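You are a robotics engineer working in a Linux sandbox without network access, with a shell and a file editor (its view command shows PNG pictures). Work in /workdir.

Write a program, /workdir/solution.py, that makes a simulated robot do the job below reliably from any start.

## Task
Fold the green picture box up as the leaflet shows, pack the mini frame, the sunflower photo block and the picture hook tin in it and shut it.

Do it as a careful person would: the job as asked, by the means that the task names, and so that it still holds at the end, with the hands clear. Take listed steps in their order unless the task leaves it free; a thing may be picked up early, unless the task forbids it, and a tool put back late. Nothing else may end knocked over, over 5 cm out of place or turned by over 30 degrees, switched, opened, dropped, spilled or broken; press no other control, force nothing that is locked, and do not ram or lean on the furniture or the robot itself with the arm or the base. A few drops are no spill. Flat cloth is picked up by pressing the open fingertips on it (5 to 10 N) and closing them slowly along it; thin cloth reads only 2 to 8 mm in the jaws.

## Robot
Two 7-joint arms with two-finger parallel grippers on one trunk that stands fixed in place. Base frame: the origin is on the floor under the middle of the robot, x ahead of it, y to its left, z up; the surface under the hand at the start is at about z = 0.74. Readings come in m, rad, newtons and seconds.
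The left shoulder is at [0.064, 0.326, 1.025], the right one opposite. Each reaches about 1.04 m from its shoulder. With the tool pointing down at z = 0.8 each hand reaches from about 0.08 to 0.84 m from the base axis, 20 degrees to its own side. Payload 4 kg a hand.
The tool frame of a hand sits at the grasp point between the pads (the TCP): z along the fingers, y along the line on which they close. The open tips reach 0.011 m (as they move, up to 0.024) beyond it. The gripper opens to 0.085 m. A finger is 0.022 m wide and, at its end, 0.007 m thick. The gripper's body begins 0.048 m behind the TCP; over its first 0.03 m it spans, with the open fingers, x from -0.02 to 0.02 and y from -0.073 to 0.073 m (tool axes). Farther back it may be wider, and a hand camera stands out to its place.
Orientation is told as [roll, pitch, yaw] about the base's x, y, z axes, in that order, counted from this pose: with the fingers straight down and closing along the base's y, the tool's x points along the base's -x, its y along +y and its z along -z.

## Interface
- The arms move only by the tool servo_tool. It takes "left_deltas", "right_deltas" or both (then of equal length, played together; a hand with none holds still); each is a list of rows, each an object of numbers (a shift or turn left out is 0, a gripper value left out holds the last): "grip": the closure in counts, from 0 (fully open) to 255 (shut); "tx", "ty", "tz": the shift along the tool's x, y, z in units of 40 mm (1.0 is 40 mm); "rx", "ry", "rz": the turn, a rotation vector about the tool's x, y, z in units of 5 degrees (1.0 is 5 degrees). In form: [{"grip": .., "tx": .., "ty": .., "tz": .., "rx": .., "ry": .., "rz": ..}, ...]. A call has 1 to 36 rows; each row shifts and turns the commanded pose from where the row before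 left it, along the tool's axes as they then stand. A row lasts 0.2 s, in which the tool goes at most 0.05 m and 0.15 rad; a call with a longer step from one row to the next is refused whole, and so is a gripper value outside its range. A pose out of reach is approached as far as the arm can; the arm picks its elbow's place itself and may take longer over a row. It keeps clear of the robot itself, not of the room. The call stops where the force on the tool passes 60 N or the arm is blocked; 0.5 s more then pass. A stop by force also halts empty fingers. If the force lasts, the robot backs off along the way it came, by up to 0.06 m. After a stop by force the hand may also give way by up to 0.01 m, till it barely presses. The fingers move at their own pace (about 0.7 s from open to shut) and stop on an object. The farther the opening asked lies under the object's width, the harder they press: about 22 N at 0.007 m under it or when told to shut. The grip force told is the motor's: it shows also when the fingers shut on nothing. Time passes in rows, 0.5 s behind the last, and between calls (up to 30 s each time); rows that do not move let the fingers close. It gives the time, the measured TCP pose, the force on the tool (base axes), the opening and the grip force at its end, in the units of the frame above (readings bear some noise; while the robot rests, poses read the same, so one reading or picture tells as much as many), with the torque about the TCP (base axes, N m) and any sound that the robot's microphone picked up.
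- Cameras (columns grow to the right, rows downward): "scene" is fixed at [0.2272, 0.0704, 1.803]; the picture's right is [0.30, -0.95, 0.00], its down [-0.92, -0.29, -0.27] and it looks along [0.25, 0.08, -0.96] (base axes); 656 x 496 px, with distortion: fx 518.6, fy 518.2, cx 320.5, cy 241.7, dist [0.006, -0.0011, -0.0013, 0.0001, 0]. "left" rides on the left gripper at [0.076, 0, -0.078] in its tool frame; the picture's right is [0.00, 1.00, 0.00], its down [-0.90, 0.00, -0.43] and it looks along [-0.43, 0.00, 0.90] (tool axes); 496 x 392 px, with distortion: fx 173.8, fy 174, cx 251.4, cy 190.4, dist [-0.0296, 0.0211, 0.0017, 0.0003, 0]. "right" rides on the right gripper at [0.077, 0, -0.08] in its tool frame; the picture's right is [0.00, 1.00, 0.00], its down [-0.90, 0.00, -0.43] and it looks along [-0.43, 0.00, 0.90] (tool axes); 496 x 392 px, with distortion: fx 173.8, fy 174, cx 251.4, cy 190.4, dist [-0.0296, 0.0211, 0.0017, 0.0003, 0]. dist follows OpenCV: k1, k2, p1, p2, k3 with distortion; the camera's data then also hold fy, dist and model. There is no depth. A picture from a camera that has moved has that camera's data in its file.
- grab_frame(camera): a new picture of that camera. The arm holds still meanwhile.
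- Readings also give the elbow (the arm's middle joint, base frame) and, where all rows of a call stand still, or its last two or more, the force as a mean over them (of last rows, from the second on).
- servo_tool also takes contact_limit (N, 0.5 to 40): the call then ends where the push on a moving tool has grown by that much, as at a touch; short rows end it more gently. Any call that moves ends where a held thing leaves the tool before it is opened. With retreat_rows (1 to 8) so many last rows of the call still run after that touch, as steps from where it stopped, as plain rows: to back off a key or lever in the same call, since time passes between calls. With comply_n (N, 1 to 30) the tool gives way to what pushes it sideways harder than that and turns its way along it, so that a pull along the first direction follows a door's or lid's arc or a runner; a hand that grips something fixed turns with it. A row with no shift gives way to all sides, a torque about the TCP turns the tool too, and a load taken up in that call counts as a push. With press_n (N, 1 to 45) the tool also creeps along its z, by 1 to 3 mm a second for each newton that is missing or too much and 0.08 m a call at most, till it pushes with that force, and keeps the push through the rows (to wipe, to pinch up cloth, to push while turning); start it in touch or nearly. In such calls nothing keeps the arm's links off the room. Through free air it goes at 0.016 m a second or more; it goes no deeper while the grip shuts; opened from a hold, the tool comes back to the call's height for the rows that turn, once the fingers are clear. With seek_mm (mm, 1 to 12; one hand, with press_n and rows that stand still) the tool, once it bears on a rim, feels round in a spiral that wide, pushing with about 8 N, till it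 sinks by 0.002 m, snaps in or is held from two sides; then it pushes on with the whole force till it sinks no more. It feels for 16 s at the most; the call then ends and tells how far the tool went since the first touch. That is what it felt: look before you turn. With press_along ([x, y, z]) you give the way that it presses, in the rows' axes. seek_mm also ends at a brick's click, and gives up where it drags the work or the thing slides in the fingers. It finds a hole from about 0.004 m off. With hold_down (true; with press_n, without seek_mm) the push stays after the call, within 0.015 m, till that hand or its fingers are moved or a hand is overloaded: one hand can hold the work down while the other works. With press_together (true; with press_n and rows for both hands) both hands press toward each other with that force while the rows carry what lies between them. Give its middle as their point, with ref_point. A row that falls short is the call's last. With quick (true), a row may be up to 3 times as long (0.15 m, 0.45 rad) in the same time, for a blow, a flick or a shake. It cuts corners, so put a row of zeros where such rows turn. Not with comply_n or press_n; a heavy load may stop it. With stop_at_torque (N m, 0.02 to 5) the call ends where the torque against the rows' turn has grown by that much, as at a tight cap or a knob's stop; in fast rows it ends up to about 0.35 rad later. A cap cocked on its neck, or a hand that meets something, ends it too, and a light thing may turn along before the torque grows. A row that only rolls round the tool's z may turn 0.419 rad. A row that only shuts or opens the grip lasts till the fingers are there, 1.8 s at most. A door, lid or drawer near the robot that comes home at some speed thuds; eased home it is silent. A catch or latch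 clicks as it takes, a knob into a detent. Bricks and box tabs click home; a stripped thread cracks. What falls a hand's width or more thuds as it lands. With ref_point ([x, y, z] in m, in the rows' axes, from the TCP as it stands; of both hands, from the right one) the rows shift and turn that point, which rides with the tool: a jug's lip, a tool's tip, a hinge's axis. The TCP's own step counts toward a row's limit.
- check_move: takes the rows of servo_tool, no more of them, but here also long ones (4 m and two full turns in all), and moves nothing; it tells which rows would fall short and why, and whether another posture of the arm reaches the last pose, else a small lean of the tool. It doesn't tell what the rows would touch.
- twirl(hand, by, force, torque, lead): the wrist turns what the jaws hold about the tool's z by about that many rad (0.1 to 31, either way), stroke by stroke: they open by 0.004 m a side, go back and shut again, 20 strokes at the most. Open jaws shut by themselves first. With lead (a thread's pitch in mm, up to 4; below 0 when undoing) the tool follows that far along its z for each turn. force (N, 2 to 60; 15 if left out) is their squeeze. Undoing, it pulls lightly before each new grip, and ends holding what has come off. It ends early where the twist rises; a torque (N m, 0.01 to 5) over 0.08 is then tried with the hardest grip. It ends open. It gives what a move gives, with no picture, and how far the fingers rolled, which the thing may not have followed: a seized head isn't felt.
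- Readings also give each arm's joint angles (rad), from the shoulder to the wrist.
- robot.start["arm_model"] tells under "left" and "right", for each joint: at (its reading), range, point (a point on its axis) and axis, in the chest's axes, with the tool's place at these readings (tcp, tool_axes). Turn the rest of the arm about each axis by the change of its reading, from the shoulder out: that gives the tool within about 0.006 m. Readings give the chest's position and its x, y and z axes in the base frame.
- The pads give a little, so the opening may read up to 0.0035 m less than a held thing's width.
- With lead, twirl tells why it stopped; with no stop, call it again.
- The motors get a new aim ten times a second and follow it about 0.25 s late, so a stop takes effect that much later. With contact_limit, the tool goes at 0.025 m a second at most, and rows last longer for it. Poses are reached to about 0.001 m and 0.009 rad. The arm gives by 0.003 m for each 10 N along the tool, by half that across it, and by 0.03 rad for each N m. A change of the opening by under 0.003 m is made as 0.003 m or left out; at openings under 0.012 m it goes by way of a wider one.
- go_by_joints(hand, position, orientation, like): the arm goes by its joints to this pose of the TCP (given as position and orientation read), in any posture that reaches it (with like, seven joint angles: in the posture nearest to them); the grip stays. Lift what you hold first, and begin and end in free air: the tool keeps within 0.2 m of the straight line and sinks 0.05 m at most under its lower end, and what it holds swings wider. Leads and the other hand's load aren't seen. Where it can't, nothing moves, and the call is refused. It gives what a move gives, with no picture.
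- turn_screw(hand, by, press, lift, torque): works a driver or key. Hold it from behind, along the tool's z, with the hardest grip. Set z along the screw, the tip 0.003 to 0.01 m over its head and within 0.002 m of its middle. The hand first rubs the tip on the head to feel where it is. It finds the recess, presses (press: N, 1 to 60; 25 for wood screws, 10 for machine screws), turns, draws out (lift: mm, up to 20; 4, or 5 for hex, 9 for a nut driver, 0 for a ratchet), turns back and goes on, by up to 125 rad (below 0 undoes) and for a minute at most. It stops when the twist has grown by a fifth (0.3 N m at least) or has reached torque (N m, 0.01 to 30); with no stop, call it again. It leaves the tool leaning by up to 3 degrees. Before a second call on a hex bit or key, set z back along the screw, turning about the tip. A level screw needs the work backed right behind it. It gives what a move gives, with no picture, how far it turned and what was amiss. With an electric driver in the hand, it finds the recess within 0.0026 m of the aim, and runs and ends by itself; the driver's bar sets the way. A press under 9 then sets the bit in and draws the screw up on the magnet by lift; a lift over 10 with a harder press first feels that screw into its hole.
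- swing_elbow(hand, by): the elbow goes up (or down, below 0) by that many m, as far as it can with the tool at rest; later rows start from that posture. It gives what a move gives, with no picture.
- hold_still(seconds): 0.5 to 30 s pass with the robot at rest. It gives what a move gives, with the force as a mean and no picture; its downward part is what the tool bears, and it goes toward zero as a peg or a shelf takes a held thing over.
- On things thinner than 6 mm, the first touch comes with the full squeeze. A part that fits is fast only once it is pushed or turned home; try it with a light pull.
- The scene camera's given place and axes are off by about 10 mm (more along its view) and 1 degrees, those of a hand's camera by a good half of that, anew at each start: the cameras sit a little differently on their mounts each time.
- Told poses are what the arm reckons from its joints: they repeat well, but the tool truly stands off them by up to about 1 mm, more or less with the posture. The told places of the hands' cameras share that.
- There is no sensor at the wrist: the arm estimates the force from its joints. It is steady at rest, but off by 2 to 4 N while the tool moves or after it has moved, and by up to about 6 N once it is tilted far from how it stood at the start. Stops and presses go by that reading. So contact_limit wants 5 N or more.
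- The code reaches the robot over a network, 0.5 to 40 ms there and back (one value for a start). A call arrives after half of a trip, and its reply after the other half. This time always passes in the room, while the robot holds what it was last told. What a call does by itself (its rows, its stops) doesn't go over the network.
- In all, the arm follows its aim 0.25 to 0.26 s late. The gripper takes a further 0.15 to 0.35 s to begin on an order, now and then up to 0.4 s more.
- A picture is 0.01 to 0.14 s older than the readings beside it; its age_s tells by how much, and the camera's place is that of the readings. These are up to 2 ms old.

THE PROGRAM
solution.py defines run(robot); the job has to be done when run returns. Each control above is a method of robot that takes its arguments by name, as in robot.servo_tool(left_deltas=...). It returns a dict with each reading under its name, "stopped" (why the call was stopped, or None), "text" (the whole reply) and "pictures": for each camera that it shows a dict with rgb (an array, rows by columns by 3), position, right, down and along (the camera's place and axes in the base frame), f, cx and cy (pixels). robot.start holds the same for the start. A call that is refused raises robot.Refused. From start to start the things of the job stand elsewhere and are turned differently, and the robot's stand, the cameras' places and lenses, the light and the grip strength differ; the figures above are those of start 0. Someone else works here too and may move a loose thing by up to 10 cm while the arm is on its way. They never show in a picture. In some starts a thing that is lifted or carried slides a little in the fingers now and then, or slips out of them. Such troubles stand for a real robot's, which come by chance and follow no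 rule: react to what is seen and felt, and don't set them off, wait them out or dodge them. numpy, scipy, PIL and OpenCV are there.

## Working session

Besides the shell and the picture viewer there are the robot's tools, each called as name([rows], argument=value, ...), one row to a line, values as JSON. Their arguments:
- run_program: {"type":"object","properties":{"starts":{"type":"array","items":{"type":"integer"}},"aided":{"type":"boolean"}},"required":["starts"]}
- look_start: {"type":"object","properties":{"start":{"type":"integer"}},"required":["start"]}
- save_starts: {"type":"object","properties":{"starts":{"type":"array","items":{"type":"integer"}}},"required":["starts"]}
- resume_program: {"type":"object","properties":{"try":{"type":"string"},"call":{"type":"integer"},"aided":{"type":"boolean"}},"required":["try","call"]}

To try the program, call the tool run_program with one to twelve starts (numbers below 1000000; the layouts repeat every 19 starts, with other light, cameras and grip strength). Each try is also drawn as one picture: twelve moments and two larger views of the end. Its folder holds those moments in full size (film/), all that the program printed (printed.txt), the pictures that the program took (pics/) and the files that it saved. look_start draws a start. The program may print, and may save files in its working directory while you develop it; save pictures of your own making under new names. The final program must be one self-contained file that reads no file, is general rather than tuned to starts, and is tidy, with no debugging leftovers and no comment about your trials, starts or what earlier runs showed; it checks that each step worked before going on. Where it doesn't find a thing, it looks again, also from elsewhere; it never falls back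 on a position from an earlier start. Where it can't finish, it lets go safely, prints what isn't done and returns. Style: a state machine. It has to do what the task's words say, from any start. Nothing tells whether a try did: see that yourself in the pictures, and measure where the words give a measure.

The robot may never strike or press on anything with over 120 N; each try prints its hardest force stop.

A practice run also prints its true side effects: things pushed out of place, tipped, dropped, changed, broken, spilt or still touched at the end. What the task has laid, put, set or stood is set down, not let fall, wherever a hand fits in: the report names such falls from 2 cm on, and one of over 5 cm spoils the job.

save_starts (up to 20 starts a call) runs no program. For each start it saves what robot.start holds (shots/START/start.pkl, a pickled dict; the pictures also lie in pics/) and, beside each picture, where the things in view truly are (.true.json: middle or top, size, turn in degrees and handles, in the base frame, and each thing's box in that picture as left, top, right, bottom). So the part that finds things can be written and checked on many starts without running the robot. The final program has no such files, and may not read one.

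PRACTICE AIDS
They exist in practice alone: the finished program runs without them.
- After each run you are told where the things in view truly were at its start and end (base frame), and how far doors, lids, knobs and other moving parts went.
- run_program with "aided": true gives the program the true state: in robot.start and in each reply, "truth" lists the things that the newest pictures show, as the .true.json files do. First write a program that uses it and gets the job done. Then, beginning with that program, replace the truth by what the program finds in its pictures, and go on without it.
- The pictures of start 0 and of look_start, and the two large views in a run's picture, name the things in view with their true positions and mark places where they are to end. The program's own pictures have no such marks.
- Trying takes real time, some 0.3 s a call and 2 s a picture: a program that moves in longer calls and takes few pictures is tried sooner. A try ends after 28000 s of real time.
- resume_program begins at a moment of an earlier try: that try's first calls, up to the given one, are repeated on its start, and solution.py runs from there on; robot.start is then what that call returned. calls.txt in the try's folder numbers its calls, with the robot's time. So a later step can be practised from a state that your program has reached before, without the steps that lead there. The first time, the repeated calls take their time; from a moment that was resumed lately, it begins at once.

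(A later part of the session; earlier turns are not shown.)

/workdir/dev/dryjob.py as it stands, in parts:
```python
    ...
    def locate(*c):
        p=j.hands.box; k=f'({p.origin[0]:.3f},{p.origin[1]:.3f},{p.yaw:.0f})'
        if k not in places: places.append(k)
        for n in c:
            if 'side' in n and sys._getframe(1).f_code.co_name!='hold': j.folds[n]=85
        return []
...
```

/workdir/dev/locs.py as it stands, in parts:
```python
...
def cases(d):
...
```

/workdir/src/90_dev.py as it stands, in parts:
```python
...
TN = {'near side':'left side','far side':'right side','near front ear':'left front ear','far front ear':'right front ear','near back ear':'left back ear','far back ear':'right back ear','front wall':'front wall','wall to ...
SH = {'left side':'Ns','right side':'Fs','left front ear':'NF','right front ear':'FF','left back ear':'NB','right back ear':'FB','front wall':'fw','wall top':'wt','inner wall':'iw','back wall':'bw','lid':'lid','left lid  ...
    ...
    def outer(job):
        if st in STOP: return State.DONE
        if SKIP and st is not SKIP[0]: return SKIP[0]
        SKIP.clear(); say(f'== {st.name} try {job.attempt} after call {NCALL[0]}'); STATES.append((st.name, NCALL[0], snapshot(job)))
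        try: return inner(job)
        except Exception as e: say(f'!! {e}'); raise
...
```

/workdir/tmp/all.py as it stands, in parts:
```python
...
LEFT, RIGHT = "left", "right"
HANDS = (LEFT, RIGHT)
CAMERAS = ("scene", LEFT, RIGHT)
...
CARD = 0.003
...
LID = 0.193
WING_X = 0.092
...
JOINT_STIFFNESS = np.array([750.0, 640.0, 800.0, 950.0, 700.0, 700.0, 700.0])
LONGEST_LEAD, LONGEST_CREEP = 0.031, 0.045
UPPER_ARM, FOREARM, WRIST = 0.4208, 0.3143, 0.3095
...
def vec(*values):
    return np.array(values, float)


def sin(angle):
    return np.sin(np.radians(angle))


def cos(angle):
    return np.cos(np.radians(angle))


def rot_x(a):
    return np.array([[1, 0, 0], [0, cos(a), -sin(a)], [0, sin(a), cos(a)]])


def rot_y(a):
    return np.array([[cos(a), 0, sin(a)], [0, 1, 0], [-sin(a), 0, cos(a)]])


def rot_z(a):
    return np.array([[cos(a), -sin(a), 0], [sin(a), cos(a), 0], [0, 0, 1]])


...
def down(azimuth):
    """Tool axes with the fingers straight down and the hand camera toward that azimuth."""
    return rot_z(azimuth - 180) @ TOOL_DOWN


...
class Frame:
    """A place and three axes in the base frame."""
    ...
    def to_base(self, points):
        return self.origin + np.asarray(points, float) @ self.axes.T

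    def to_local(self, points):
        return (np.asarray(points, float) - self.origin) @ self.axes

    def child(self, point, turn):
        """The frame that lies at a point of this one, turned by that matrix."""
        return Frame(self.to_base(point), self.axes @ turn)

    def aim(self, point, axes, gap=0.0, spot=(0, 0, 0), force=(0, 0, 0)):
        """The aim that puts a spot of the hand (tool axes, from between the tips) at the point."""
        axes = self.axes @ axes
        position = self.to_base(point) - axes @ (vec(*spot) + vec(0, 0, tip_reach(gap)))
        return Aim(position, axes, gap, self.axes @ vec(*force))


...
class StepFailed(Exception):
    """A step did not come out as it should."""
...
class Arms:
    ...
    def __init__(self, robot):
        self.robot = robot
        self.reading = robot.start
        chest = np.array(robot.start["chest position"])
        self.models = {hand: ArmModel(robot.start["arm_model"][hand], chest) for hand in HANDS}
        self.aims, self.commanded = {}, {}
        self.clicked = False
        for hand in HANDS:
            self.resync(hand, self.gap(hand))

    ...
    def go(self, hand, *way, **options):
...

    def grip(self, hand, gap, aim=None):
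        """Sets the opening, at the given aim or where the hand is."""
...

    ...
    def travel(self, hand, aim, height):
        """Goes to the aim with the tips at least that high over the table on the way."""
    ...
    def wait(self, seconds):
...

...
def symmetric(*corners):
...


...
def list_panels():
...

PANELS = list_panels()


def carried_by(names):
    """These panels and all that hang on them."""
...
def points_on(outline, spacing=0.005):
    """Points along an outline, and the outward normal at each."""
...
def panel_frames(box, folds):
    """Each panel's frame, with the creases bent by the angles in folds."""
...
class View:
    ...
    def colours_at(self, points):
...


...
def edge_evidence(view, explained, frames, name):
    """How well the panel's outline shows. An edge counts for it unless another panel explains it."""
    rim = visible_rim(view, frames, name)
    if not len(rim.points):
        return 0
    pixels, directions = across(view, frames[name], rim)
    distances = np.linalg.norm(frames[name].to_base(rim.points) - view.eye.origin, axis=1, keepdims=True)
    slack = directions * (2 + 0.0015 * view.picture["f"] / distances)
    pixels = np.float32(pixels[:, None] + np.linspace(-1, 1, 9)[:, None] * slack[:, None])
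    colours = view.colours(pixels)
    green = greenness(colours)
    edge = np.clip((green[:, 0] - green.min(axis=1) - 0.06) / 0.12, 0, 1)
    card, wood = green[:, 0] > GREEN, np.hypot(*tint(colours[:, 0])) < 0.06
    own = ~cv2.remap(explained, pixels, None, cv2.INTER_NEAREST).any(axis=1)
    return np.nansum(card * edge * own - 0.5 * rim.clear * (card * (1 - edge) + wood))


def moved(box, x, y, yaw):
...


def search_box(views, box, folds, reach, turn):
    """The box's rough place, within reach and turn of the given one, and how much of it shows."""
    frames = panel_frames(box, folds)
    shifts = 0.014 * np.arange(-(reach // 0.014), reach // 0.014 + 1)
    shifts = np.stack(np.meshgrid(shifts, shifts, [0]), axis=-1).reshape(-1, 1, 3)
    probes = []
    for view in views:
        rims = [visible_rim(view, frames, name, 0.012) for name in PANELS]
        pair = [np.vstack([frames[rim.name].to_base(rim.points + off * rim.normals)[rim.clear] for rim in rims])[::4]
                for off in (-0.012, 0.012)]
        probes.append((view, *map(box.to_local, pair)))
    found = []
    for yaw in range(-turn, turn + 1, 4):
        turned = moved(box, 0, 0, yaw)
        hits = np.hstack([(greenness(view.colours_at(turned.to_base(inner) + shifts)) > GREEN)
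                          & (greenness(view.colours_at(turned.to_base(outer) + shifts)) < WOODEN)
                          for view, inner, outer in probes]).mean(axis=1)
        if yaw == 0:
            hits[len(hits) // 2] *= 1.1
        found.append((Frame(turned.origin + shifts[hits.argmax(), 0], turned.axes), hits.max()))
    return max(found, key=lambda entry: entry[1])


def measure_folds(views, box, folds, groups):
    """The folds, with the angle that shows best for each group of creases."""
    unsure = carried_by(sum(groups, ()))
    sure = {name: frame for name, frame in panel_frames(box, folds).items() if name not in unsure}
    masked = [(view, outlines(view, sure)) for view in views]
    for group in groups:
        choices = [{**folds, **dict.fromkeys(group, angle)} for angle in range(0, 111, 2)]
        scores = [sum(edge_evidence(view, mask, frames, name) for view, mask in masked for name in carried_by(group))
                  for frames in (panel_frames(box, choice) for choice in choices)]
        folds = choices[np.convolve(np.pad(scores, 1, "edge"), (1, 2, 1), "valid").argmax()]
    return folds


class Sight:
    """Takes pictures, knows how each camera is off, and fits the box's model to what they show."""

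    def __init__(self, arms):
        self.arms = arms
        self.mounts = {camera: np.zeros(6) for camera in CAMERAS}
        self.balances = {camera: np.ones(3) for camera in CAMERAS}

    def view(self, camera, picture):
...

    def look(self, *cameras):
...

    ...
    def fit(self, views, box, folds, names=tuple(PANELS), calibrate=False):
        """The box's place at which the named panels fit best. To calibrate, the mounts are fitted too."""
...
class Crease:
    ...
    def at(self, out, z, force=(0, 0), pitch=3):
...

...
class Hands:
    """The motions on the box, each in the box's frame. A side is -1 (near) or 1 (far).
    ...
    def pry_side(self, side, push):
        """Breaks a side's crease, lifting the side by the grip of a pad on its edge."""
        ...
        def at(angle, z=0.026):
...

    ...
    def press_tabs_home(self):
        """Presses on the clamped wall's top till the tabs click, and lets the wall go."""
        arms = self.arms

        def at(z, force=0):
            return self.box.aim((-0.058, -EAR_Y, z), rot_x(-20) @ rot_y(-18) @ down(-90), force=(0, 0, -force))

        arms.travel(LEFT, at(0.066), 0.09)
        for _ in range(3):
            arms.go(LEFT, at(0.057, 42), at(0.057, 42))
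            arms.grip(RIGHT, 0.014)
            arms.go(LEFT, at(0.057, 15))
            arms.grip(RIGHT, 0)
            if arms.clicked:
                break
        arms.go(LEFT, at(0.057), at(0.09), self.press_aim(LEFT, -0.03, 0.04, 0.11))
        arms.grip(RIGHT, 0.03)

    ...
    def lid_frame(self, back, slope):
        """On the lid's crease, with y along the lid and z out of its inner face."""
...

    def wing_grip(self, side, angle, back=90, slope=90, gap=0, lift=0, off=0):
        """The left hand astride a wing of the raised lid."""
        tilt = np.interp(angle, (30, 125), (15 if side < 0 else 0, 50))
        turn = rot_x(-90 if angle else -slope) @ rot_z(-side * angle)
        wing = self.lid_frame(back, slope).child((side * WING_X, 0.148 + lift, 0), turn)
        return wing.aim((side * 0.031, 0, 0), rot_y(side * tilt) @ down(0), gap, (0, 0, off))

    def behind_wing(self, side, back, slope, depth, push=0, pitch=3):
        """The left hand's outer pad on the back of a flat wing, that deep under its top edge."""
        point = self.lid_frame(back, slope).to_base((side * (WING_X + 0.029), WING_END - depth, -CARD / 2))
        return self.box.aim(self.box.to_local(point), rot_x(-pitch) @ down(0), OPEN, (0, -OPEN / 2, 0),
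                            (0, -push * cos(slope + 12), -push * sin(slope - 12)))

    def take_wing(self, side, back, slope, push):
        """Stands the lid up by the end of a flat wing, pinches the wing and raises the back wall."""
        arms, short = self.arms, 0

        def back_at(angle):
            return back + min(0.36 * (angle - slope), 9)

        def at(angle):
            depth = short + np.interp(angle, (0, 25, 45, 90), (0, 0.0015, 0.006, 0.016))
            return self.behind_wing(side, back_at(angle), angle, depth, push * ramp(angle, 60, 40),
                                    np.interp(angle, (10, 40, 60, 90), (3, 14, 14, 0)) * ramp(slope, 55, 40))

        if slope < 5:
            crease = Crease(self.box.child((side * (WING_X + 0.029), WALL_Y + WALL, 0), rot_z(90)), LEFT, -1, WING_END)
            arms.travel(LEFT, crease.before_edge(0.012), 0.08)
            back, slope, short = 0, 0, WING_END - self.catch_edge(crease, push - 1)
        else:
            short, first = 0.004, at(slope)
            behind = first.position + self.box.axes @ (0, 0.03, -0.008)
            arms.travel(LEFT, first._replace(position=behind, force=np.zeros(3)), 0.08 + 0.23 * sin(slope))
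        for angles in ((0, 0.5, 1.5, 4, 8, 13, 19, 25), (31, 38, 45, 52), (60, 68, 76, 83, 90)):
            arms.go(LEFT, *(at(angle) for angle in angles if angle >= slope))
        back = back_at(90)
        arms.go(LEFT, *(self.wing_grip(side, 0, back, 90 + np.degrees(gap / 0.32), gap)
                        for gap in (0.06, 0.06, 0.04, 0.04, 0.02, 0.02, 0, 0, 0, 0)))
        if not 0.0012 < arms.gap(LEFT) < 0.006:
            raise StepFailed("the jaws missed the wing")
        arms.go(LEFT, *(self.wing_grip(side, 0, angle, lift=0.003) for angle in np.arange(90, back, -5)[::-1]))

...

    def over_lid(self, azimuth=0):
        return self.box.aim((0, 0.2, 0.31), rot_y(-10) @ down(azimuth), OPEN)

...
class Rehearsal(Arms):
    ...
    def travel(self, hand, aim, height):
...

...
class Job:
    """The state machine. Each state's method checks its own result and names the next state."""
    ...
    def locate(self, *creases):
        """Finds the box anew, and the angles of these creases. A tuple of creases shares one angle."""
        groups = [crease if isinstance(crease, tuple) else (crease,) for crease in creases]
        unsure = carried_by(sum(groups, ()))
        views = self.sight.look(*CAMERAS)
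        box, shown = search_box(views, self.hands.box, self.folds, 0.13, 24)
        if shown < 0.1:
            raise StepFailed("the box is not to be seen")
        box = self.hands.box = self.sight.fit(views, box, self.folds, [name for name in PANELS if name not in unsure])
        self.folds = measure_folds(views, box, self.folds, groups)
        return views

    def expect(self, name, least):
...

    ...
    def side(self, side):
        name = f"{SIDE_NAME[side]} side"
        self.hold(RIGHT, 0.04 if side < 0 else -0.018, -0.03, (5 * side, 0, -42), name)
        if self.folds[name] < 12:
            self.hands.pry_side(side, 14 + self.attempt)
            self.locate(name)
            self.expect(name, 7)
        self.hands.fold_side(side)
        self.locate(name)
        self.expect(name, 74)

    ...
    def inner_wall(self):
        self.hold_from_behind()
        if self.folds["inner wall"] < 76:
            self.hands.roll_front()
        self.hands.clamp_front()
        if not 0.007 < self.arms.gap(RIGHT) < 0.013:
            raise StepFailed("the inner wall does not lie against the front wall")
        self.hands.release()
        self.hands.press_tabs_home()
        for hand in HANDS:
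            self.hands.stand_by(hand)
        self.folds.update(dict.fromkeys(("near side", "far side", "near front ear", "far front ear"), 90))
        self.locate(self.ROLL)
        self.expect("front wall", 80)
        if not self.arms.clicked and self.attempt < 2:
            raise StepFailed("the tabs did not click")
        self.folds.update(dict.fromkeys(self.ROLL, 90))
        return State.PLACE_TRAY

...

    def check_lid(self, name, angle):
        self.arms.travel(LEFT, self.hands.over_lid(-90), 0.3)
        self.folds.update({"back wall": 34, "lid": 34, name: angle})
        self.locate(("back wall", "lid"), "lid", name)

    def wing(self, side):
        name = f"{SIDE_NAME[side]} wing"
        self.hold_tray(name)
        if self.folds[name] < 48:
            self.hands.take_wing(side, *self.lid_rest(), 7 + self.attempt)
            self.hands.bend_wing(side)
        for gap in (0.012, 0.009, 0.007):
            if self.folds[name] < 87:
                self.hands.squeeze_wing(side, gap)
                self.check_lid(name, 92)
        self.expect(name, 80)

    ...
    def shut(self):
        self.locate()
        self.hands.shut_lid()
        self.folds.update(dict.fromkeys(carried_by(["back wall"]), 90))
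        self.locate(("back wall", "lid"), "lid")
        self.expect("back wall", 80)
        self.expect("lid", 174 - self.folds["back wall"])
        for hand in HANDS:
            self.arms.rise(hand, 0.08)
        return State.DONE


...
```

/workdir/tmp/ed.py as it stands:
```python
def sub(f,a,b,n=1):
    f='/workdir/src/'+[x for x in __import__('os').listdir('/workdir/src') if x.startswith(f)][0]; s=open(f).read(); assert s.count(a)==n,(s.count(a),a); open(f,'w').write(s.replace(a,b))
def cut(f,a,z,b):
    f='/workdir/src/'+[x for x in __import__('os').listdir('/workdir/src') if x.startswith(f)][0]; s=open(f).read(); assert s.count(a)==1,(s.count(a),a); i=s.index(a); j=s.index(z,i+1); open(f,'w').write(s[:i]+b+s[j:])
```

```bash
cd /workdir && cat > tmp/e1.py <<'EOF'
exec(open('/workdir/tmp/ed.py').read())
sub('30','    return np.nansum(card * edge * own - 0.5 * rim.clear * (card * (1 - edge) + wood))','''    off_crease = rim.points[:, 1] > 0.001
    return np.nansum(off_crease * (card * edge * own - 0.5 * rim.clear * (card * (1 - edge) + wood)))''')
sub('30','class Sight','''def lid_is_shut(views, box):
    """Whether the white border that is printed on the lid shows, and shows level with the walls."""
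    points, normals = points_on(LID_BORDER)
    probes = points + np.multiply.outer((0, -0.005, 0.005), normals) - vec(0, 0, CARD / 2)
    found = []
    for back, slope in product(range(82, 93, 2), range(160, 186)):
        lid = panel_frames(box, {"back wall": back, "lid": slope - back})["lid"]
        red = np.hstack([view.colours_at(lid.to_base(probes))[..., 0] for view in views]) + 5
        found.append((np.nanmean(np.clip(red[0] / red[1:].max(axis=0) - 1.1, 0, 1)), slope))
    contrast, slope = max(found)
    return contrast > 0.15 and slope >= 178


class Sight''')
sub('20','PANELS = list_panels()\n','PANELS = list_panels()\nLID_BORDER = symmetric((0.073, 0.02), (0.073, LID - 0.02))\n')
cut('60','''        self.folds.update(dict.fromkeys(carried_by(["back wall"]), 90))''','        for hand in HANDS:\n            self.arms.rise','''        ajar = dict(self.folds)
        self.folds.update(dict.fromkeys(carried_by(["back wall"]), 90))
        if not lid_is_shut(self.locate(), self.hands.box):
            self.folds = ajar
            raise StepFailed("the lid does not stay down")
''')
sub('10','0.031, 0.045','0.031, 0.043')
sub('60','''            self.hands.pry_side(side, 14 + self.attempt)
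            self.locate(name)
            self.expect(name, 7)
''','''            self.hands.pry_side(side, 14 + self.attempt)
''')
cut('50','        for _ in range(3):\n            arms.go(LEFT, at(0.057, 42)','        arms.go(LEFT, at(0.057), at(0.09)','''        since_click = 0
        for _ in range(6):
            arms.go(LEFT, at(0.057, 42), at(0.057, 42))
            arms.grip(RIGHT, 0.014)
            since_click += arms.clicked
            if since_click == 3:
                break
            arms.go(LEFT, at(0.057, 15))
            arms.grip(RIGHT, 0)
        arms.wait(3)
''')
cut('50','    def wing_grip','    def behind_wing','''    def wing_grip(self, side, angle, back=48, slope=90, gap=0, spot=(0, 0, 0)):
        """The left hand astride a wing of the raised lid."""
        tilt = np.interp(angle, (30, 125), (15 if side < 0 else 0, 50))
        wing = self.lid_frame(back, slope).child((side * WING_X, 0.148, 0), rot_x(-90) @ rot_z(-side * angle))
        return wing.aim((side * 0.031, 0, 0), rot_y(side * tilt) @ down(0), gap, spot)

''')
sub('50','"""Stands the lid up by the end of a flat wing, pinches the wing and raises the back wall."""','"""Stands the lid up by the end of a flat wing, and pinches the wing."""')
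cut('50','        back = back_at(90)\n','    def over_lid','''        arms.go(LEFT, *(self.wing_grip(side, 0, back_at(90), gap=gap, spot=(0, -0.46 * gap, 0))
                        for gap in (0.06, 0.06, 0.04, 0.04, 0.02, 0.02, 0, 0, 0, 0)))
        if not 0.0012 < arms.gap(LEFT) < 0.006:
            raise StepFailed("the jaws missed the wing")

    def raise_back_wall(self, side):
        """Folds the back wall up by the pinched wing. The lid leans in, or its crease would flatten."""
        poses = [self.wing_grip(side, 0, back, max(90, back + 28)) for back in (20, 35, 48, 62, 70, 78, 84, 90)]
        self.arms.go(LEFT, *poses, step=0.008)
        self.arms.wait(3)
        self.arms.go(LEFT, *poses[:1:-1], step=0.012)

    def bend_wing(self, side):
        arms = self.arms
        arms.go(LEFT, *(self.wing_grip(side, angle) for angle in range(0, 131, 10)))
        arms.wait(3)
        arms.go(LEFT, *(self.wing_grip(side, angle) for angle in (115, 100, 85, 75)))
        arms.grip(LEFT, 0.02)
        arms.go(LEFT, self.wing_grip(side, 75, gap=0.02, spot=(0, 0, 0.04)))

''')
sub('60','''            self.hands.bend_wing(side)
''','''            if side < 0:
                self.hands.raise_back_wall(side)
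            self.hands.bend_wing(side)
''')
sub('60','''    def check_lid(self, name, angle):
        self.arms.travel(LEFT, self.hands.over_lid(-90), 0.3)''','''    def check_lid(self, name, angle):
        self.arms.travel(LEFT, self.hands.over_lid(90 if name == "flap" else -90), 0.3)''')
EOF
python3 tmp/e1.py; cat > dev/meas.py <<'EOF'
import sys; ARGS=sys.argv[1:]; sys.argv=sys.argv[:1]
exec(open('/workdir/dev/locs.py').read())
for d in sorted(sum((glob.glob('runs/'+a+'*') for a in ARGS),[])):
    seen=Counter(); o=''
    for c in cases(d):
        seen[c['state']]+=1; b=Frame(*c['after'][0])
        if c['state']=='SHUT' and seen['SHUT']<3: o+=f" shut={lid_is_shut(c['views'],b)}/{c['tf']['lid']:.0f}"; continue
        if not c['creases'] or seen[c['state']]>3: continue
        G=[x if isinstance(x,tuple) else (x,) for x in c['creases']]; f=measure_folds(c['views'],b,c['before'][1],G); t=c['tf']
        for k in dict.fromkeys(sum(G,())):
            if k=='back wall': continue
            e,tt=(f[k]+f['back wall'],t[k]+t['back wall']) if k=='lid' else (f[k],t[k])
            if abs(e-tt)>4.5 and k not in ('wall top','inner wall'): o+=f" {c['call']}:{SH[TN[k]]}={e:.0f}/{tt:.0f}{'' if k in c['fresh'] else '?'}"
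    print(d[5:],o,flush=True)
EOF
python3 dev/meas.py 054 055 > tmp/m1.txt & python3 dev/meas.py 056; wait; cat tmp/m1.txt; python3 dev/dryjob.py 053 | grep -v "^The box"
```

```text
056_start13  33:Ns=10/15 154:fw=84/90 shut=False/26 shut=True/91
056_start15  85:FB=0/-8 179:fw=84/90 shut=False/26 shut=True/92
056_start17  230:fl=92/56 shut=False/27 shut=True/92
056_start2  160:fw=84/90 241:Fw=56/73? 254:Fw=60/73?
056_start3  112:Ns=86/81 151:fw=84/90 shut=False/19 shut=True/92
056_start4  160:fw=84/90 shut=False/17 shut=True/91
056_start5  42:Ns=8/14 168:fw=84/90 236:Fw=78/73 262:Fw=52/58
056_start9  156:fw=84/90
054_start0  shut=False/24 shut=False/19 330:lid=188/12
054_start12  207:Nw=96/91? shut=False/19 shut=False/11
054_start14  231:fl=60/54 shut=False/26 shut=False/20 329:lid=192/13
054_start4 
054_start5 
054_start9  238:Fw=62/74?
055_start0  shut=False/24 shut=True/91Traceback (most recent call last):
  File "/workdir/dev/dryjob.py", line 34, in <module>
    for d in sorted(sum((glob.glob(f'runs/{a}*') for a in sys.argv[1:]),[])): dry(d)
                                                                              ~~~^^^
  File "/workdir/dev/dryjob.py", line 26, in dry
    j.run(); bad={}
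    ~~~~~^^
  File "/workdir/tmp/all.py", line 1343, in run
    state = getattr(self, state.name.lower())()
  File "/workdir/tmp/all.py", line 1659, in shut
    if not lid_is_shut(self.locate(), self.hands.box):
           ~~~~~~~~~~~^^^^^^^^^^^^^^^^^^^^^^^^^^^^^^^
  File "/workdir/tmp/all.py", line 648, in lid_is_shut
    red = np.hstack([view.colours_at(lid.to_base(probes))[..., 0] for view in views]) + 5
          ~~~~~~~~~^^^^^^^^^^^^^^^^^^^^^^^^^^^^^^^^^^^^^^^^^^^^^^^^^^^^^^^^^^^^^^^^^^
    return _nx.concatenate(arrs, 1, dtype=dtype, casting=casting)
           ~~~~~~~~~~~~~~~^^^^^^^^^^^^^^^^^^^^^^^^^^^^^^^^^^^^^^^
ValueError: need at least one array to concatenate
```

```bash
cd /workdir && cat > tmp/e1.py <<'EOF'
exec(open('/workdir/tmp/ed.py').read())
sub('30','def search_box(views, box, folds, reach, turn):','def search_box(views, box, folds, reach, turn, names=tuple(PANELS)):')
sub('30','0.012) for name in PANELS]','0.012) for name in names]')
cut('60','        unsure = carried_by(sum(groups, ()))','        self.folds = measure_folds','''        sagging = ("back wall",) if 10 < self.folds["back wall"] < 80 else ()
        sure = [name for name in PANELS if name not in carried_by(sum(groups, sagging))]
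        views = self.sight.look(*CAMERAS)
        box, shown = search_box(views, self.hands.box, self.folds, 0.13, 24, sure)
        if shown < 0.1:
            raise StepFailed("the box is not to be seen")
        box = self.hands.box = self.sight.fit(views, box, self.folds, sure)
''')
sub('60','self.expect("front wall", 80)','self.expect("front wall", 74)')
EOF
python3 tmp/e1.py; sed -i 's/^REST=/lid_is_shut=lambda *a:True\nREST=/' dev/dryjob.py
cat > dev/pose.py <<'EOF'
import sys; ARGS=sys.argv[1:]; sys.argv=sys.argv[:1]
exec(open('/workdir/dev/locs.py').read()); rng=np.random.default_rng(0); measure_folds=lambda v,b,f,g:f
_s=search_box; SHOWN=[]
def search_box(*a): r=_s(*a); SHOWN.append(r[1]); return r
for d in sorted(sum((glob.glob('runs/'+a) for a in ARGS),[])):
    seen=Counter(); o=''; SHOWN.clear()
    for c in cases(d):
        seen[c['state']]+=1
        if seen[c['state']]>3: continue
        tb=Frame(*(c['true'][0] or c['after'][0]))
        for k in (0,1):
            j=Job.__new__(Job); j.sight=c['S']; j.sight.look=lambda *a:c['views']; a=rng.uniform(0,360); j.hands=Hands(None,moved(Frame(*c['before'][0]),k*.08*cos(a),k*.08*sin(a),k*rng.uniform(-15,15))); j.folds=c['before'][1]
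            try: j.locate(*c['creases'])
            except StepFailed: o+=f" {c['call']}:unseen"; continue
            e=np.r_[tb.to_local(j.hands.box.origin)[:2]*1000,j.hands.box.yaw-tb.yaw]
            if np.hypot(*e[:2])>2.3+k or abs(e[2])>.9+k/2: o+=f" {c['call']}{'m'*k}{c['state'][:7]}:{e[0]:.0f},{e[1]:.0f},{e[2]:.1f}"
    print(d[5:],f'shown>={min(SHOWN):.2f}',o,flush=True)
EOF
(python3 dev/dryjob.py 053 | grep -v "^The box"; python3 dev/pose.py '056_start1?') > tmp/m1.txt & python3 dev/pose.py '056_start?'; wait; cat tmp/m1.txt
```

```text
056_start2 shown>=0.19  60FAR_SID:-3,-0,-0.2 68FAR_SID:-3,-1,-0.2 75FAR_SID:-3,-1,-0.2 75mFAR_SID:-3,-1,-0.2 83BACK_EA:-3,-0,-0.3 91BACK_EA:-2,-0,-0.1 101FRONT_E:-4,-1,-0.3 101mFRONT_E:-4,-1,-0.3 176mNEAR_WI:1,87,-0.5 204NEAR_WI:-1,78,1.6 228FAR_WIN:-0,85,0.3 228mFAR_WIN:0,73,-0.9 241mFAR_WIN:1,73,-1.0 254mFAR_WIN:1,87,-0.9
056_start3 shown>=0.22  194NEAR_WI:1,86,0.0 194mNEAR_WI:1,87,0.1 227FLAP:2,-2,-0.2 227mFLAP:2,87,-0.2 237CHOOSE:1,-2,-0.0 256CHOOSE:1,-3,-0.2 265PUT_IN:1,-3,0.0 275CHOOSE:1,-3,-0.1 284PUT_IN:1,-2,-0.0
056_start4 shown>=0.16  109FRONT_E:-2,2,0.1 126FRONT_W:-2,2,-0.0 176mNEAR_WI:-0,85,-0.8 203NEAR_WI:-2,89,-0.1 227FAR_WIN:1,88,-1.3 236mFLAP:1,89,-1.5
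056_start5 shown>=0.19  212NEAR_WI:-0,87,-0.1 236FAR_WIN:-1,90,0.5 249FAR_WIN:1,77,-0.8 249mFAR_WIN:2,88,-1.6 262FAR_WIN:-0,94,1.0 262mFAR_WIN:2,90,-1.2
056_start9 shown>=0.20  250FAR_WIN:-0,0,-0.9
053_start1 0.35 0.64 (0.507,0.149,-6) (0.507,0.134,-15) 610s roll_front<inner_wall.r.arms=-0.007
053_start2 0.30 0.64 (0.461,0.179,14) (0.497,0.179,5) (0.497,0.134,14) 631s roll_front<inner_wall.r.arms=-0.006 shut_lid<shut.l.wall=0.017
053_start3 0.40 0.60 (0.533,0.105,3) (0.521,0.120,-0) (0.533,0.075,-3) 619s roll_front<inner_wall.r.arms=-0.006
053_start4 0.35 0.75 (0.597,0.295,-7) (0.501,0.280,-13) (0.501,0.265,-4) (0.501,0.235,-13) 634s roll_front<inner_wall.r.arms=-0.009
053_start5 0.45 0.70 (0.647,0.175,17) (0.587,0.190,-13) (0.563,0.190,8) (0.587,0.175,8) 633s roll_front<inner_wall.r.arms=-0.008 bend_wing-1<wing-1.l.j6=0.065
053_start6 0.40 0.59 (0.627,0.140,10) (0.579,0.155,-8) (0.519,0.125,-2) (0.531,0.065,-2) 633s roll_front<inner_wall.r.arms=-0.007
056_start13 shown>=0.20  198NEAR_WI:-1,84,0.7 198mNEAR_WI:-1,90,0.5 222FAR_WIN:-1,75,0.7 222mFAR_WIN:-1,75,0.7 231FLAP:-1,87,0.6 231mFLAP:-1,95,0.8
056_start15 shown>=0.22  195mNEAR_WI:1,85,-0.6 223NEAR_WI:-0,85,-0.5 256mFLAP:-0,85,-0.2
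056_start17 shown>=0.18  197NEAR_WI:0,-6,-0.2 197mNEAR_WI:-3,115,2.5 221FAR_WIN:1,111,-0.2 221mFAR_WIN:1,-5,-0.1 230mFLAP:3,92,-3.6 267PUT_IN:-1,-2,-1.0 267mPUT_IN:11,183,-6.1 286mPUT_IN:-0,14,-0.3
```

```bash
cd /workdir && cat > tmp/e1.py <<'EOF'
exec(open('/workdir/tmp/ed.py').read())
sub('30','def search_box(views, box, folds, reach, turn, names=tuple(PANELS)):','def search_box(views, box, folds, reach, turn):')
sub('30','0.012) for name in names]','0.012) for name in PANELS]')
sub('60','0.13, 24, sure)','0.13, 24)')
EOF
python3 tmp/e1.py; (python3 dev/pose.py '056_start1?' '054_start1?') > tmp/m1.txt & python3 dev/pose.py '056_start?'; wait; cat tmp/m1.txt
```

```text
056_start2 shown>=0.16  60FAR_SID:-3,-0,-0.2 68FAR_SID:-3,-1,-0.2 75FAR_SID:-3,-1,-0.2 83BACK_EA:-3,-0,-0.3 91BACK_EA:-2,-0,-0.1 101FRONT_E:-4,-1,-0.3 101mFRONT_E:-4,-1,-0.3
056_start3 shown>=0.22  227FLAP:2,-2,-0.2 237CHOOSE:1,-2,-0.0 256CHOOSE:1,-3,-0.2 265PUT_IN:1,-3,0.0 275CHOOSE:1,-3,-0.1 284PUT_IN:1,-2,-0.0
056_start4 shown>=0.19  109FRONT_E:-2,2,0.1 126FRONT_W:-2,2,-0.0
056_start5 shown>=0.17 
056_start9 shown>=0.24  250FAR_WIN:-0,0,-0.9
054_start12 shown>=0.22 
054_start14 shown>=0.22 
056_start13 shown>=0.18  74mFAR_SID:-42,-187,-3.0
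056_start15 shown>=0.22 
056_start17 shown>=0.21  267PUT_IN:-1,-2,-1.0
```

```bash
cd /workdir && ls && ls src && wc -l src/* && cat mk.sh && cat tmp/tries.py
```

```text
__pycache__
dev
last.sh
mk.sh
pics
runs
shots
solution.py
src
start0
tmp
10_base.py
20_box.py
30_sight.py
32_things.py
35_room.py
50_hands.py
55_plan.py
60_job.py
90_dev.py
  379 src/10_base.py
   94 src/20_box.py
  226 src/30_sight.py
   71 src/32_things.py
   61 src/35_room.py
  332 src/50_hands.py
  128 src/55_plan.py
  378 src/60_job.py
   96 src/90_dev.py
 1765 total
#!/bin/bash
cd /workdir; cat src/[0-8]*.py src/90_dev.py "$@" > solution.py; python3 -m py_compile solution.py; date
Job.TRIES=3
```

```bash
cd /workdir && cat src/60_job.py
```

```text
# ---------------------------------------------------------------- the job

class State(Enum):
    SURVEY = "find the flat box"
    NEAR_SIDE = "fold the near side up"
    PLACE_BLANK = "slide the box within reach of both hands"
    FAR_SIDE = "fold the far side up"
    BACK_EARS = "fold the back ears in"
    FRONT_EARS = "fold the front ears in"
    FRONT_WALL = "fold the front wall up"
    INNER_WALL = "roll the inner wall over and lock its tabs"
    PLACE_TRAY = "make room for the lid"
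    NEAR_WING = "raise the back wall and fold the near wing in"
    FAR_WING = "fold the far wing in"
    FLAP = "fold the flap in"
    CHOOSE = "find the things to pack"
    PICK = "pick them up"
    PUT_IN = "lay them in the box"
    PLACE_BOX = "make room for shutting the box"
    SHUT = "shut the lid"
    DONE = "done"


class Job:
    """The state machine. Each state's method checks its own result and names the next state."""

    TRIES = 6
    ROLL = "front wall", "wall top", "inner wall"
    TABLE_MIDDLE = TABLE.child((0.55, 0.15, 0), np.eye(3))

    def __init__(self, robot):
        self.robot = robot
        self.arms = Arms(robot)
        self.sight = Sight(self.arms)
        self.hands = Hands(self.arms)
        self.folds = dict.fromkeys(PANELS, 0)
        self.room = None
        self.grasp = None
        self.packed = set()
        self.attempt = 0

    def run(self):
        state, visits = State.SURVEY, Counter()
        while state is not State.DONE:
            self.attempt = visits[state, len(self.packed)]
            visits[state, len(self.packed)] += 1
            if self.attempt == self.TRIES:
                return self.give_up(state)
            try:
                state = getattr(self, state.name.lower())()
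            except (StepFailed, self.robot.Refused) as trouble:
                print(f"Could not {state.value}: {trouble}")
                self.let_go()
                if state in (State.PICK, State.PUT_IN):
                    state = State.CHOOSE
        print("The box is folded, packed and shut.")

    def give_up(self, state):
        states = list(State)
        print("Not done: " + "; ".join(step.value for step in states[states.index(state):-1]) + ".")
        print("Not packed: " + (", ".join(name for name in THINGS if name not in self.packed) or "nothing") + ".")

    def let_go(self):
        """Opens both hands and lifts them off the work, the one that holds the box down last."""
        for hand in sorted(HANDS, key=lambda hand: hand == self.hands.holder):
            try:
                if hand == self.hands.holder:
                    self.hands.release()
                    continue
                if hand == RIGHT and self.holds_thing():
                    aim = self.arms.aims[hand]
                    drop = vec(0, 0, self.arms.spot(hand)[2] - TABLE_Z)
                    self.arms.go(hand, aim._replace(position=aim.position - drop), contact_limit=8)
                self.arms.grip(hand, min(self.arms.gap(hand) + 0.025, OPEN))
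                self.arms.rise(hand, np.clip(TABLE_Z + 0.3 - self.arms.spot(hand)[2], 0, 0.11))
            except (StepFailed, self.robot.Refused) as trouble:
                print(f"The {hand} hand did not come free: {trouble}")

    # ---- looking

    def locate(self, *creases):
        """Finds the box anew, and the angles of these creases. A tuple of creases shares one angle."""
        groups = [crease if isinstance(crease, tuple) else (crease,) for crease in creases]
        sagging = ("back wall",) if 10 < self.folds["back wall"] < 80 else ()
        sure = [name for name in PANELS if name not in carried_by(sum(groups, sagging))]
        views = self.sight.look(*CAMERAS)
        box, shown = search_box(views, self.hands.box, self.folds, 0.13, 24)
        if shown < 0.1:
            raise StepFailed("the box is not to be seen")
        box = self.hands.box = self.sight.fit(views, box, self.folds, sure)
        self.folds = measure_folds(views, box, self.folds, groups)
        return views

    def expect(self, name, least):
        if self.folds[name] < least:
            raise StepFailed(f"the {name} stands at {self.folds[name]} degrees only")

    def find_things(self, views, names, known):
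        """Notes in known where the named things lie. Tells which of them the views show."""
        found = []
        for name in names:
            place = name in known and find_thing(views, THINGS[name], known[name].origin, 0.11)
            place = place or find_thing(views, THINGS[name], TABLE.to_base((0.58, -0.02, 0)), 0.36)
            if place:
                known[name] = place
                found.append(name)
        return found

    # ---- common moves

    def park(self, hand, shift=0):
        """Takes the hand high up to its own side, elbow up. Each shift gives another point of view."""
        x, y = (0.38, 0.38) if hand == LEFT else (0.42, -0.22)
        self.arms.go_by_joints(hand, TABLE.aim((x + 0.09 * (shift % 3), y - 0.1 * (shift % 2), 0.32), down(-90), OPEN))

    def hold(self, hand, x, y, force, *creases):
        """Holds the box down at that place of its floor, with the box located under the hold."""
        for _ in range(3):
            self.hands.release()
            meant = self.hands.box
            self.hands.hold(hand, x, y, vec(*force) * 0.95 ** self.attempt)
            self.locate(*creases)
            if np.linalg.norm(self.hands.box.origin - meant.origin) < 0.012:
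                return
        raise StepFailed("the box does not stay in its place")

    def make_room(self, hand, work):
        """Slides the box to where that work is best done."""
        views = self.locate()
        self.find_things(views[::2], THINGS.keys() - self.packed, self.room.things)
        box = self.hands.box
        place = plan_place(self.robot, self.room, box, self.folds, work)
        if np.linalg.norm(place.origin - box.origin) > 0.005 or abs(place.yaw - box.yaw) > 1:
            self.hands.drag(hand, place)

    # ---- the tray

    def survey(self):
        for hand in (RIGHT, LEFT):
            self.park(hand, self.attempt)
        views = self.sight.look(*CAMERAS)
        blank, shown = search_box(views, self.TABLE_MIDDLE, {}, 0.28, 60)
        if shown < 0.2:
            raise StepFailed("the box is not to be seen")
        above = TABLE.child((min(blank.origin[0] - 0.03, 0.53), blank.origin[1], 0), np.eye(3))
        for hand, y, z, lean, azimuth in ((LEFT, 0, 0.18, -15, 90), (LEFT, 0.08, 0.1, 0, 0), (LEFT, 0.18, 0.2, 0, -90),
                                          (RIGHT, -0.14, 0.2, 5, -90), (RIGHT, -0.1, 0.1, 15, 0), (RIGHT, -0.12, 0.18, 15, 90)):
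            self.arms.travel(hand, above.aim((0, y, z), rot_x(lean) @ down(azimuth), OPEN), 0.1)
            views += self.sight.look(hand)
        later, _ = search_box(views[-1:] + self.sight.look("scene"), blank, {}, 0.13, 24)
        if np.linalg.norm(later.origin - blank.origin) > 0.015:
            raise StepFailed("the box was moved meanwhile")
        self.hands.box = self.sight.fit(views, blank, {}, calibrate=True)
        views, things = self.sight.balance(views, self.hands.box), {}
        self.find_things(views[:3:2], THINGS, things)
        self.room = Room(views, self.hands.box, things)
        return State.NEAR_SIDE

    def side(self, side):
        name = f"{SIDE_NAME[side]} side"
        self.hold(RIGHT, 0.04 if side < 0 else -0.018, -0.03, (5 * side, 0, -42), name)
        if self.folds[name] < 12:
            self.hands.pry_side(side, 14 + self.attempt)
        self.hands.fold_side(side)
        self.locate(name)
        self.expect(name, 74)

    def near_side(self):
        self.side(-1)
        return State.PLACE_BLANK

    def place_blank(self):
        self.hands.release()
        self.hands.stand_by(RIGHT)
        self.make_room(LEFT, tray_work)
        return State.FAR_SIDE

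    def far_side(self):
        self.hands.stand_by(LEFT)
        self.side(1)
        return State.BACK_EARS

    def ears(self, hand, end, limit, least):
        for side in (1, -1):
            name = f"{SIDE_NAME[side]} {end} ear"
            for further in (0, 4, 8):
                if self.folds[name] < least:
                    self.hands.fold_ear(hand, side, limit + further)
                    self.hands.stand_by(hand)
                    self.folds[name] = 88
                    self.locate(f"{SIDE_NAME[side]} side", name)
            self.expect(name, least - 8)

    def back_ears(self):
        if not self.hands.holder:
            self.hands.stand_by(LEFT)
            self.hold(RIGHT, 0, -0.03, (0, 0, -42))
        self.ears(LEFT, "back", 163, 84)
        return State.FRONT_EARS

    def hold_from_behind(self):
        if self.hands.holder != LEFT:
            self.hands.release()
            self.hands.stand_by(RIGHT)
            self.hold(LEFT, 0, 0.05, (0, 0, -42), *self.ROLL)

    def front_ears(self):
        self.hold_from_behind()
        self.ears(RIGHT, "front", 154, 76)
        return State.FRONT_WALL

    def front_wall(self):
        self.hold_from_behind()
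        self.hands.fold_front(6 + self.attempt)
        self.locate("front wall")
        self.expect("front wall", 28)
        return State.INNER_WALL

    def inner_wall(self):
        self.hold_from_behind()
        if self.folds["inner wall"] < 76:
            self.hands.roll_front()
        self.hands.clamp_front()
        if not 0.007 < self.arms.gap(RIGHT) < 0.013:
            raise StepFailed("the inner wall does not lie against the front wall")
        self.hands.release()
        self.hands.press_tabs_home()
        for hand in HANDS:
            self.hands.stand_by(hand)
        self.folds.update(dict.fromkeys(("near side", "far side", "near front ear", "far front ear"), 90))
        self.locate(self.ROLL)
        self.expect("front wall", 74)
        if not self.arms.clicked and self.attempt < 2:
            raise StepFailed("the tabs did not click")
        self.folds.update(dict.fromkeys(self.ROLL, 90))
        return State.PLACE_TRAY

    def place_tray(self):
        self.make_room(RIGHT, lid_work)
        return State.NEAR_WING

    # ---- the lid

    def lid_rest(self):
        return self.folds["back wall"], self.folds["back wall"] + self.folds["lid"]

    def hold_tray(self, name):
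        if not self.hands.holder:
            self.arms.travel(LEFT, self.hands.over_lid(-90), 0.3)
            self.hold(RIGHT, 0, -0.01, (0, 0, -30), ("back wall", "lid"), "lid", name)

    def check_lid(self, name, angle):
        self.arms.travel(LEFT, self.hands.over_lid(90 if name == "flap" else -90), 0.3)
        self.folds.update({"back wall": 34, "lid": 34, name: angle})
        self.locate(("back wall", "lid"), "lid", name)

    def wing(self, side):
        name = f"{SIDE_NAME[side]} wing"
        self.hold_tray(name)
        if self.folds[name] < 48:
            self.hands.take_wing(side, *self.lid_rest(), 7 + self.attempt)
            if side < 0:
                self.hands.raise_back_wall(side)
            self.hands.bend_wing(side)
        for gap in (0.012, 0.009, 0.007):
            if self.folds[name] < 87:
                self.hands.squeeze_wing(side, gap)
                self.check_lid(name, 92)
        self.expect(name, 80)

    def near_wing(self):
        self.wing(-1)
        return State.FAR_WING

    def far_wing(self):
        self.wing(1)
        return State.FLAP

    def flap(self):
        self.hold_tray("flap")
        self.hands.bend_flap(*self.lid_rest())
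        self.check_lid("flap", 55)
        self.expect("flap", 42)
        self.hands.release()
        self.hands.stand_by(RIGHT)
        self.park(LEFT)
        return State.CHOOSE

    # ---- packing

    def choose(self):
        """Finds the things that are still to pack, and takes one inside the box first."""
        self.arms.rise(RIGHT, max(TABLE_Z + 0.2 - self.arms.spot(RIGHT)[2], 0))
        self.park(RIGHT, self.attempt)
        found = self.find_things(self.locate(), [name for name in THINGS if name not in self.packed], self.room.things)
        if not found:
            raise StepFailed("none of them is to be seen")
        box = self.hands.box
        grasps = [plan_grasp(self.arms.models[RIGHT], self.room, box, name) for name in found]
        self.grasp = min(grasps, key=lambda grasp: round(grasp.cost) - self.lies_in_box(grasp.name))
        return State.PICK

    def lies_in_box(self, name):
        return oblong_distance(self.hands.box, (SIDE_X, WALL_Y), self.room.things[name].origin) < -0.02

    def pick(self):
        arms, name = self.arms, self.grasp.name
        for _ in range(4):
            meant = self.room.things[name]
            self.grasp = plan_grasp(arms.models[RIGHT], self.room, self.hands.box, name)
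            arms.travel(RIGHT, grasp_aim(meant, self.grasp, 0.06, 0.03), 0.15)
            if not self.find_things(self.sight.look(RIGHT), [name], self.room.things):
                raise StepFailed(f"the {name} is no longer there")
            place = self.room.things[name]
            if THINGS[name].round:
                place.axes = meant.axes
            if np.linalg.norm(place.origin - meant.origin) < 0.01 and abs(wrap(place.yaw - meant.yaw)) < 10:
                break
        if (arms.go(RIGHT, grasp_aim(place, self.grasp, 0.02, 0.02))
                or arms.go(RIGHT, grasp_aim(place, self.grasp, 0, 0.02), contact_limit=10)):
            raise StepFailed(f"a finger met something beside the {name}")
        arms.grip(RIGHT, self.grasp.width - SQUEEZE)
        self.expect_held()
        return State.PUT_IN

    def holds_thing(self):
        gap = self.arms.gap(RIGHT)
        return self.grasp and abs(gap - self.grasp.width) < 0.005 and gap > self.arms.aims[RIGHT].gap + 0.002

    def expect_held(self):
        if not self.holds_thing():
            raise StepFailed(f"the {self.grasp.name} is not in the jaws")

    def put_in(self):
        arms, grasp = self.arms, self.grasp

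        def at(lift):
            return berth_aim(arms.models[RIGHT], self.hands.box, grasp, lift)

        arms.travel(RIGHT, at(0.068), 0.07)
        self.expect_held()
        self.locate()
        arms.go(RIGHT, at(0.068), at(0.02))
        self.expect_held()
        arms.go(RIGHT, at(-0.001), contact_limit=10)
        self.expect_held()
        arms.grip(RIGHT, min(grasp.width + 0.008, OPEN))
        arms.travel(RIGHT, self.hands.box.aim((0, -0.05, 0.1), rot_x(20) @ down(90), OPEN), 0.08)
        seen = self.find_things(self.sight.look(RIGHT), self.packed | {grasp.name}, self.room.things)
        self.packed = set(filter(self.lies_in_box, seen))
        if grasp.name not in self.packed:
            raise StepFailed(f"the {grasp.name} is not to be seen in the box")
        return State.PLACE_BOX if len(self.packed) == len(THINGS) else State.CHOOSE

    # ---- shutting

    def place_box(self):
        self.hands.stand_by(RIGHT)
        self.make_room(RIGHT, Hands.shut_lid)
        return State.SHUT

    def shut(self):
        self.locate()
        self.hands.shut_lid()
        ajar = dict(self.folds)
        self.folds.update(dict.fromkeys(carried_by(["back wall"]), 90))
        if not lid_is_shut(self.locate(), self.hands.box):
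            self.folds = ajar
            raise StepFailed("the lid does not stay down")
        for hand in HANDS:
            self.arms.rise(hand, 0.08)
        return State.DONE


def run(robot):
    Job(robot).run()
```

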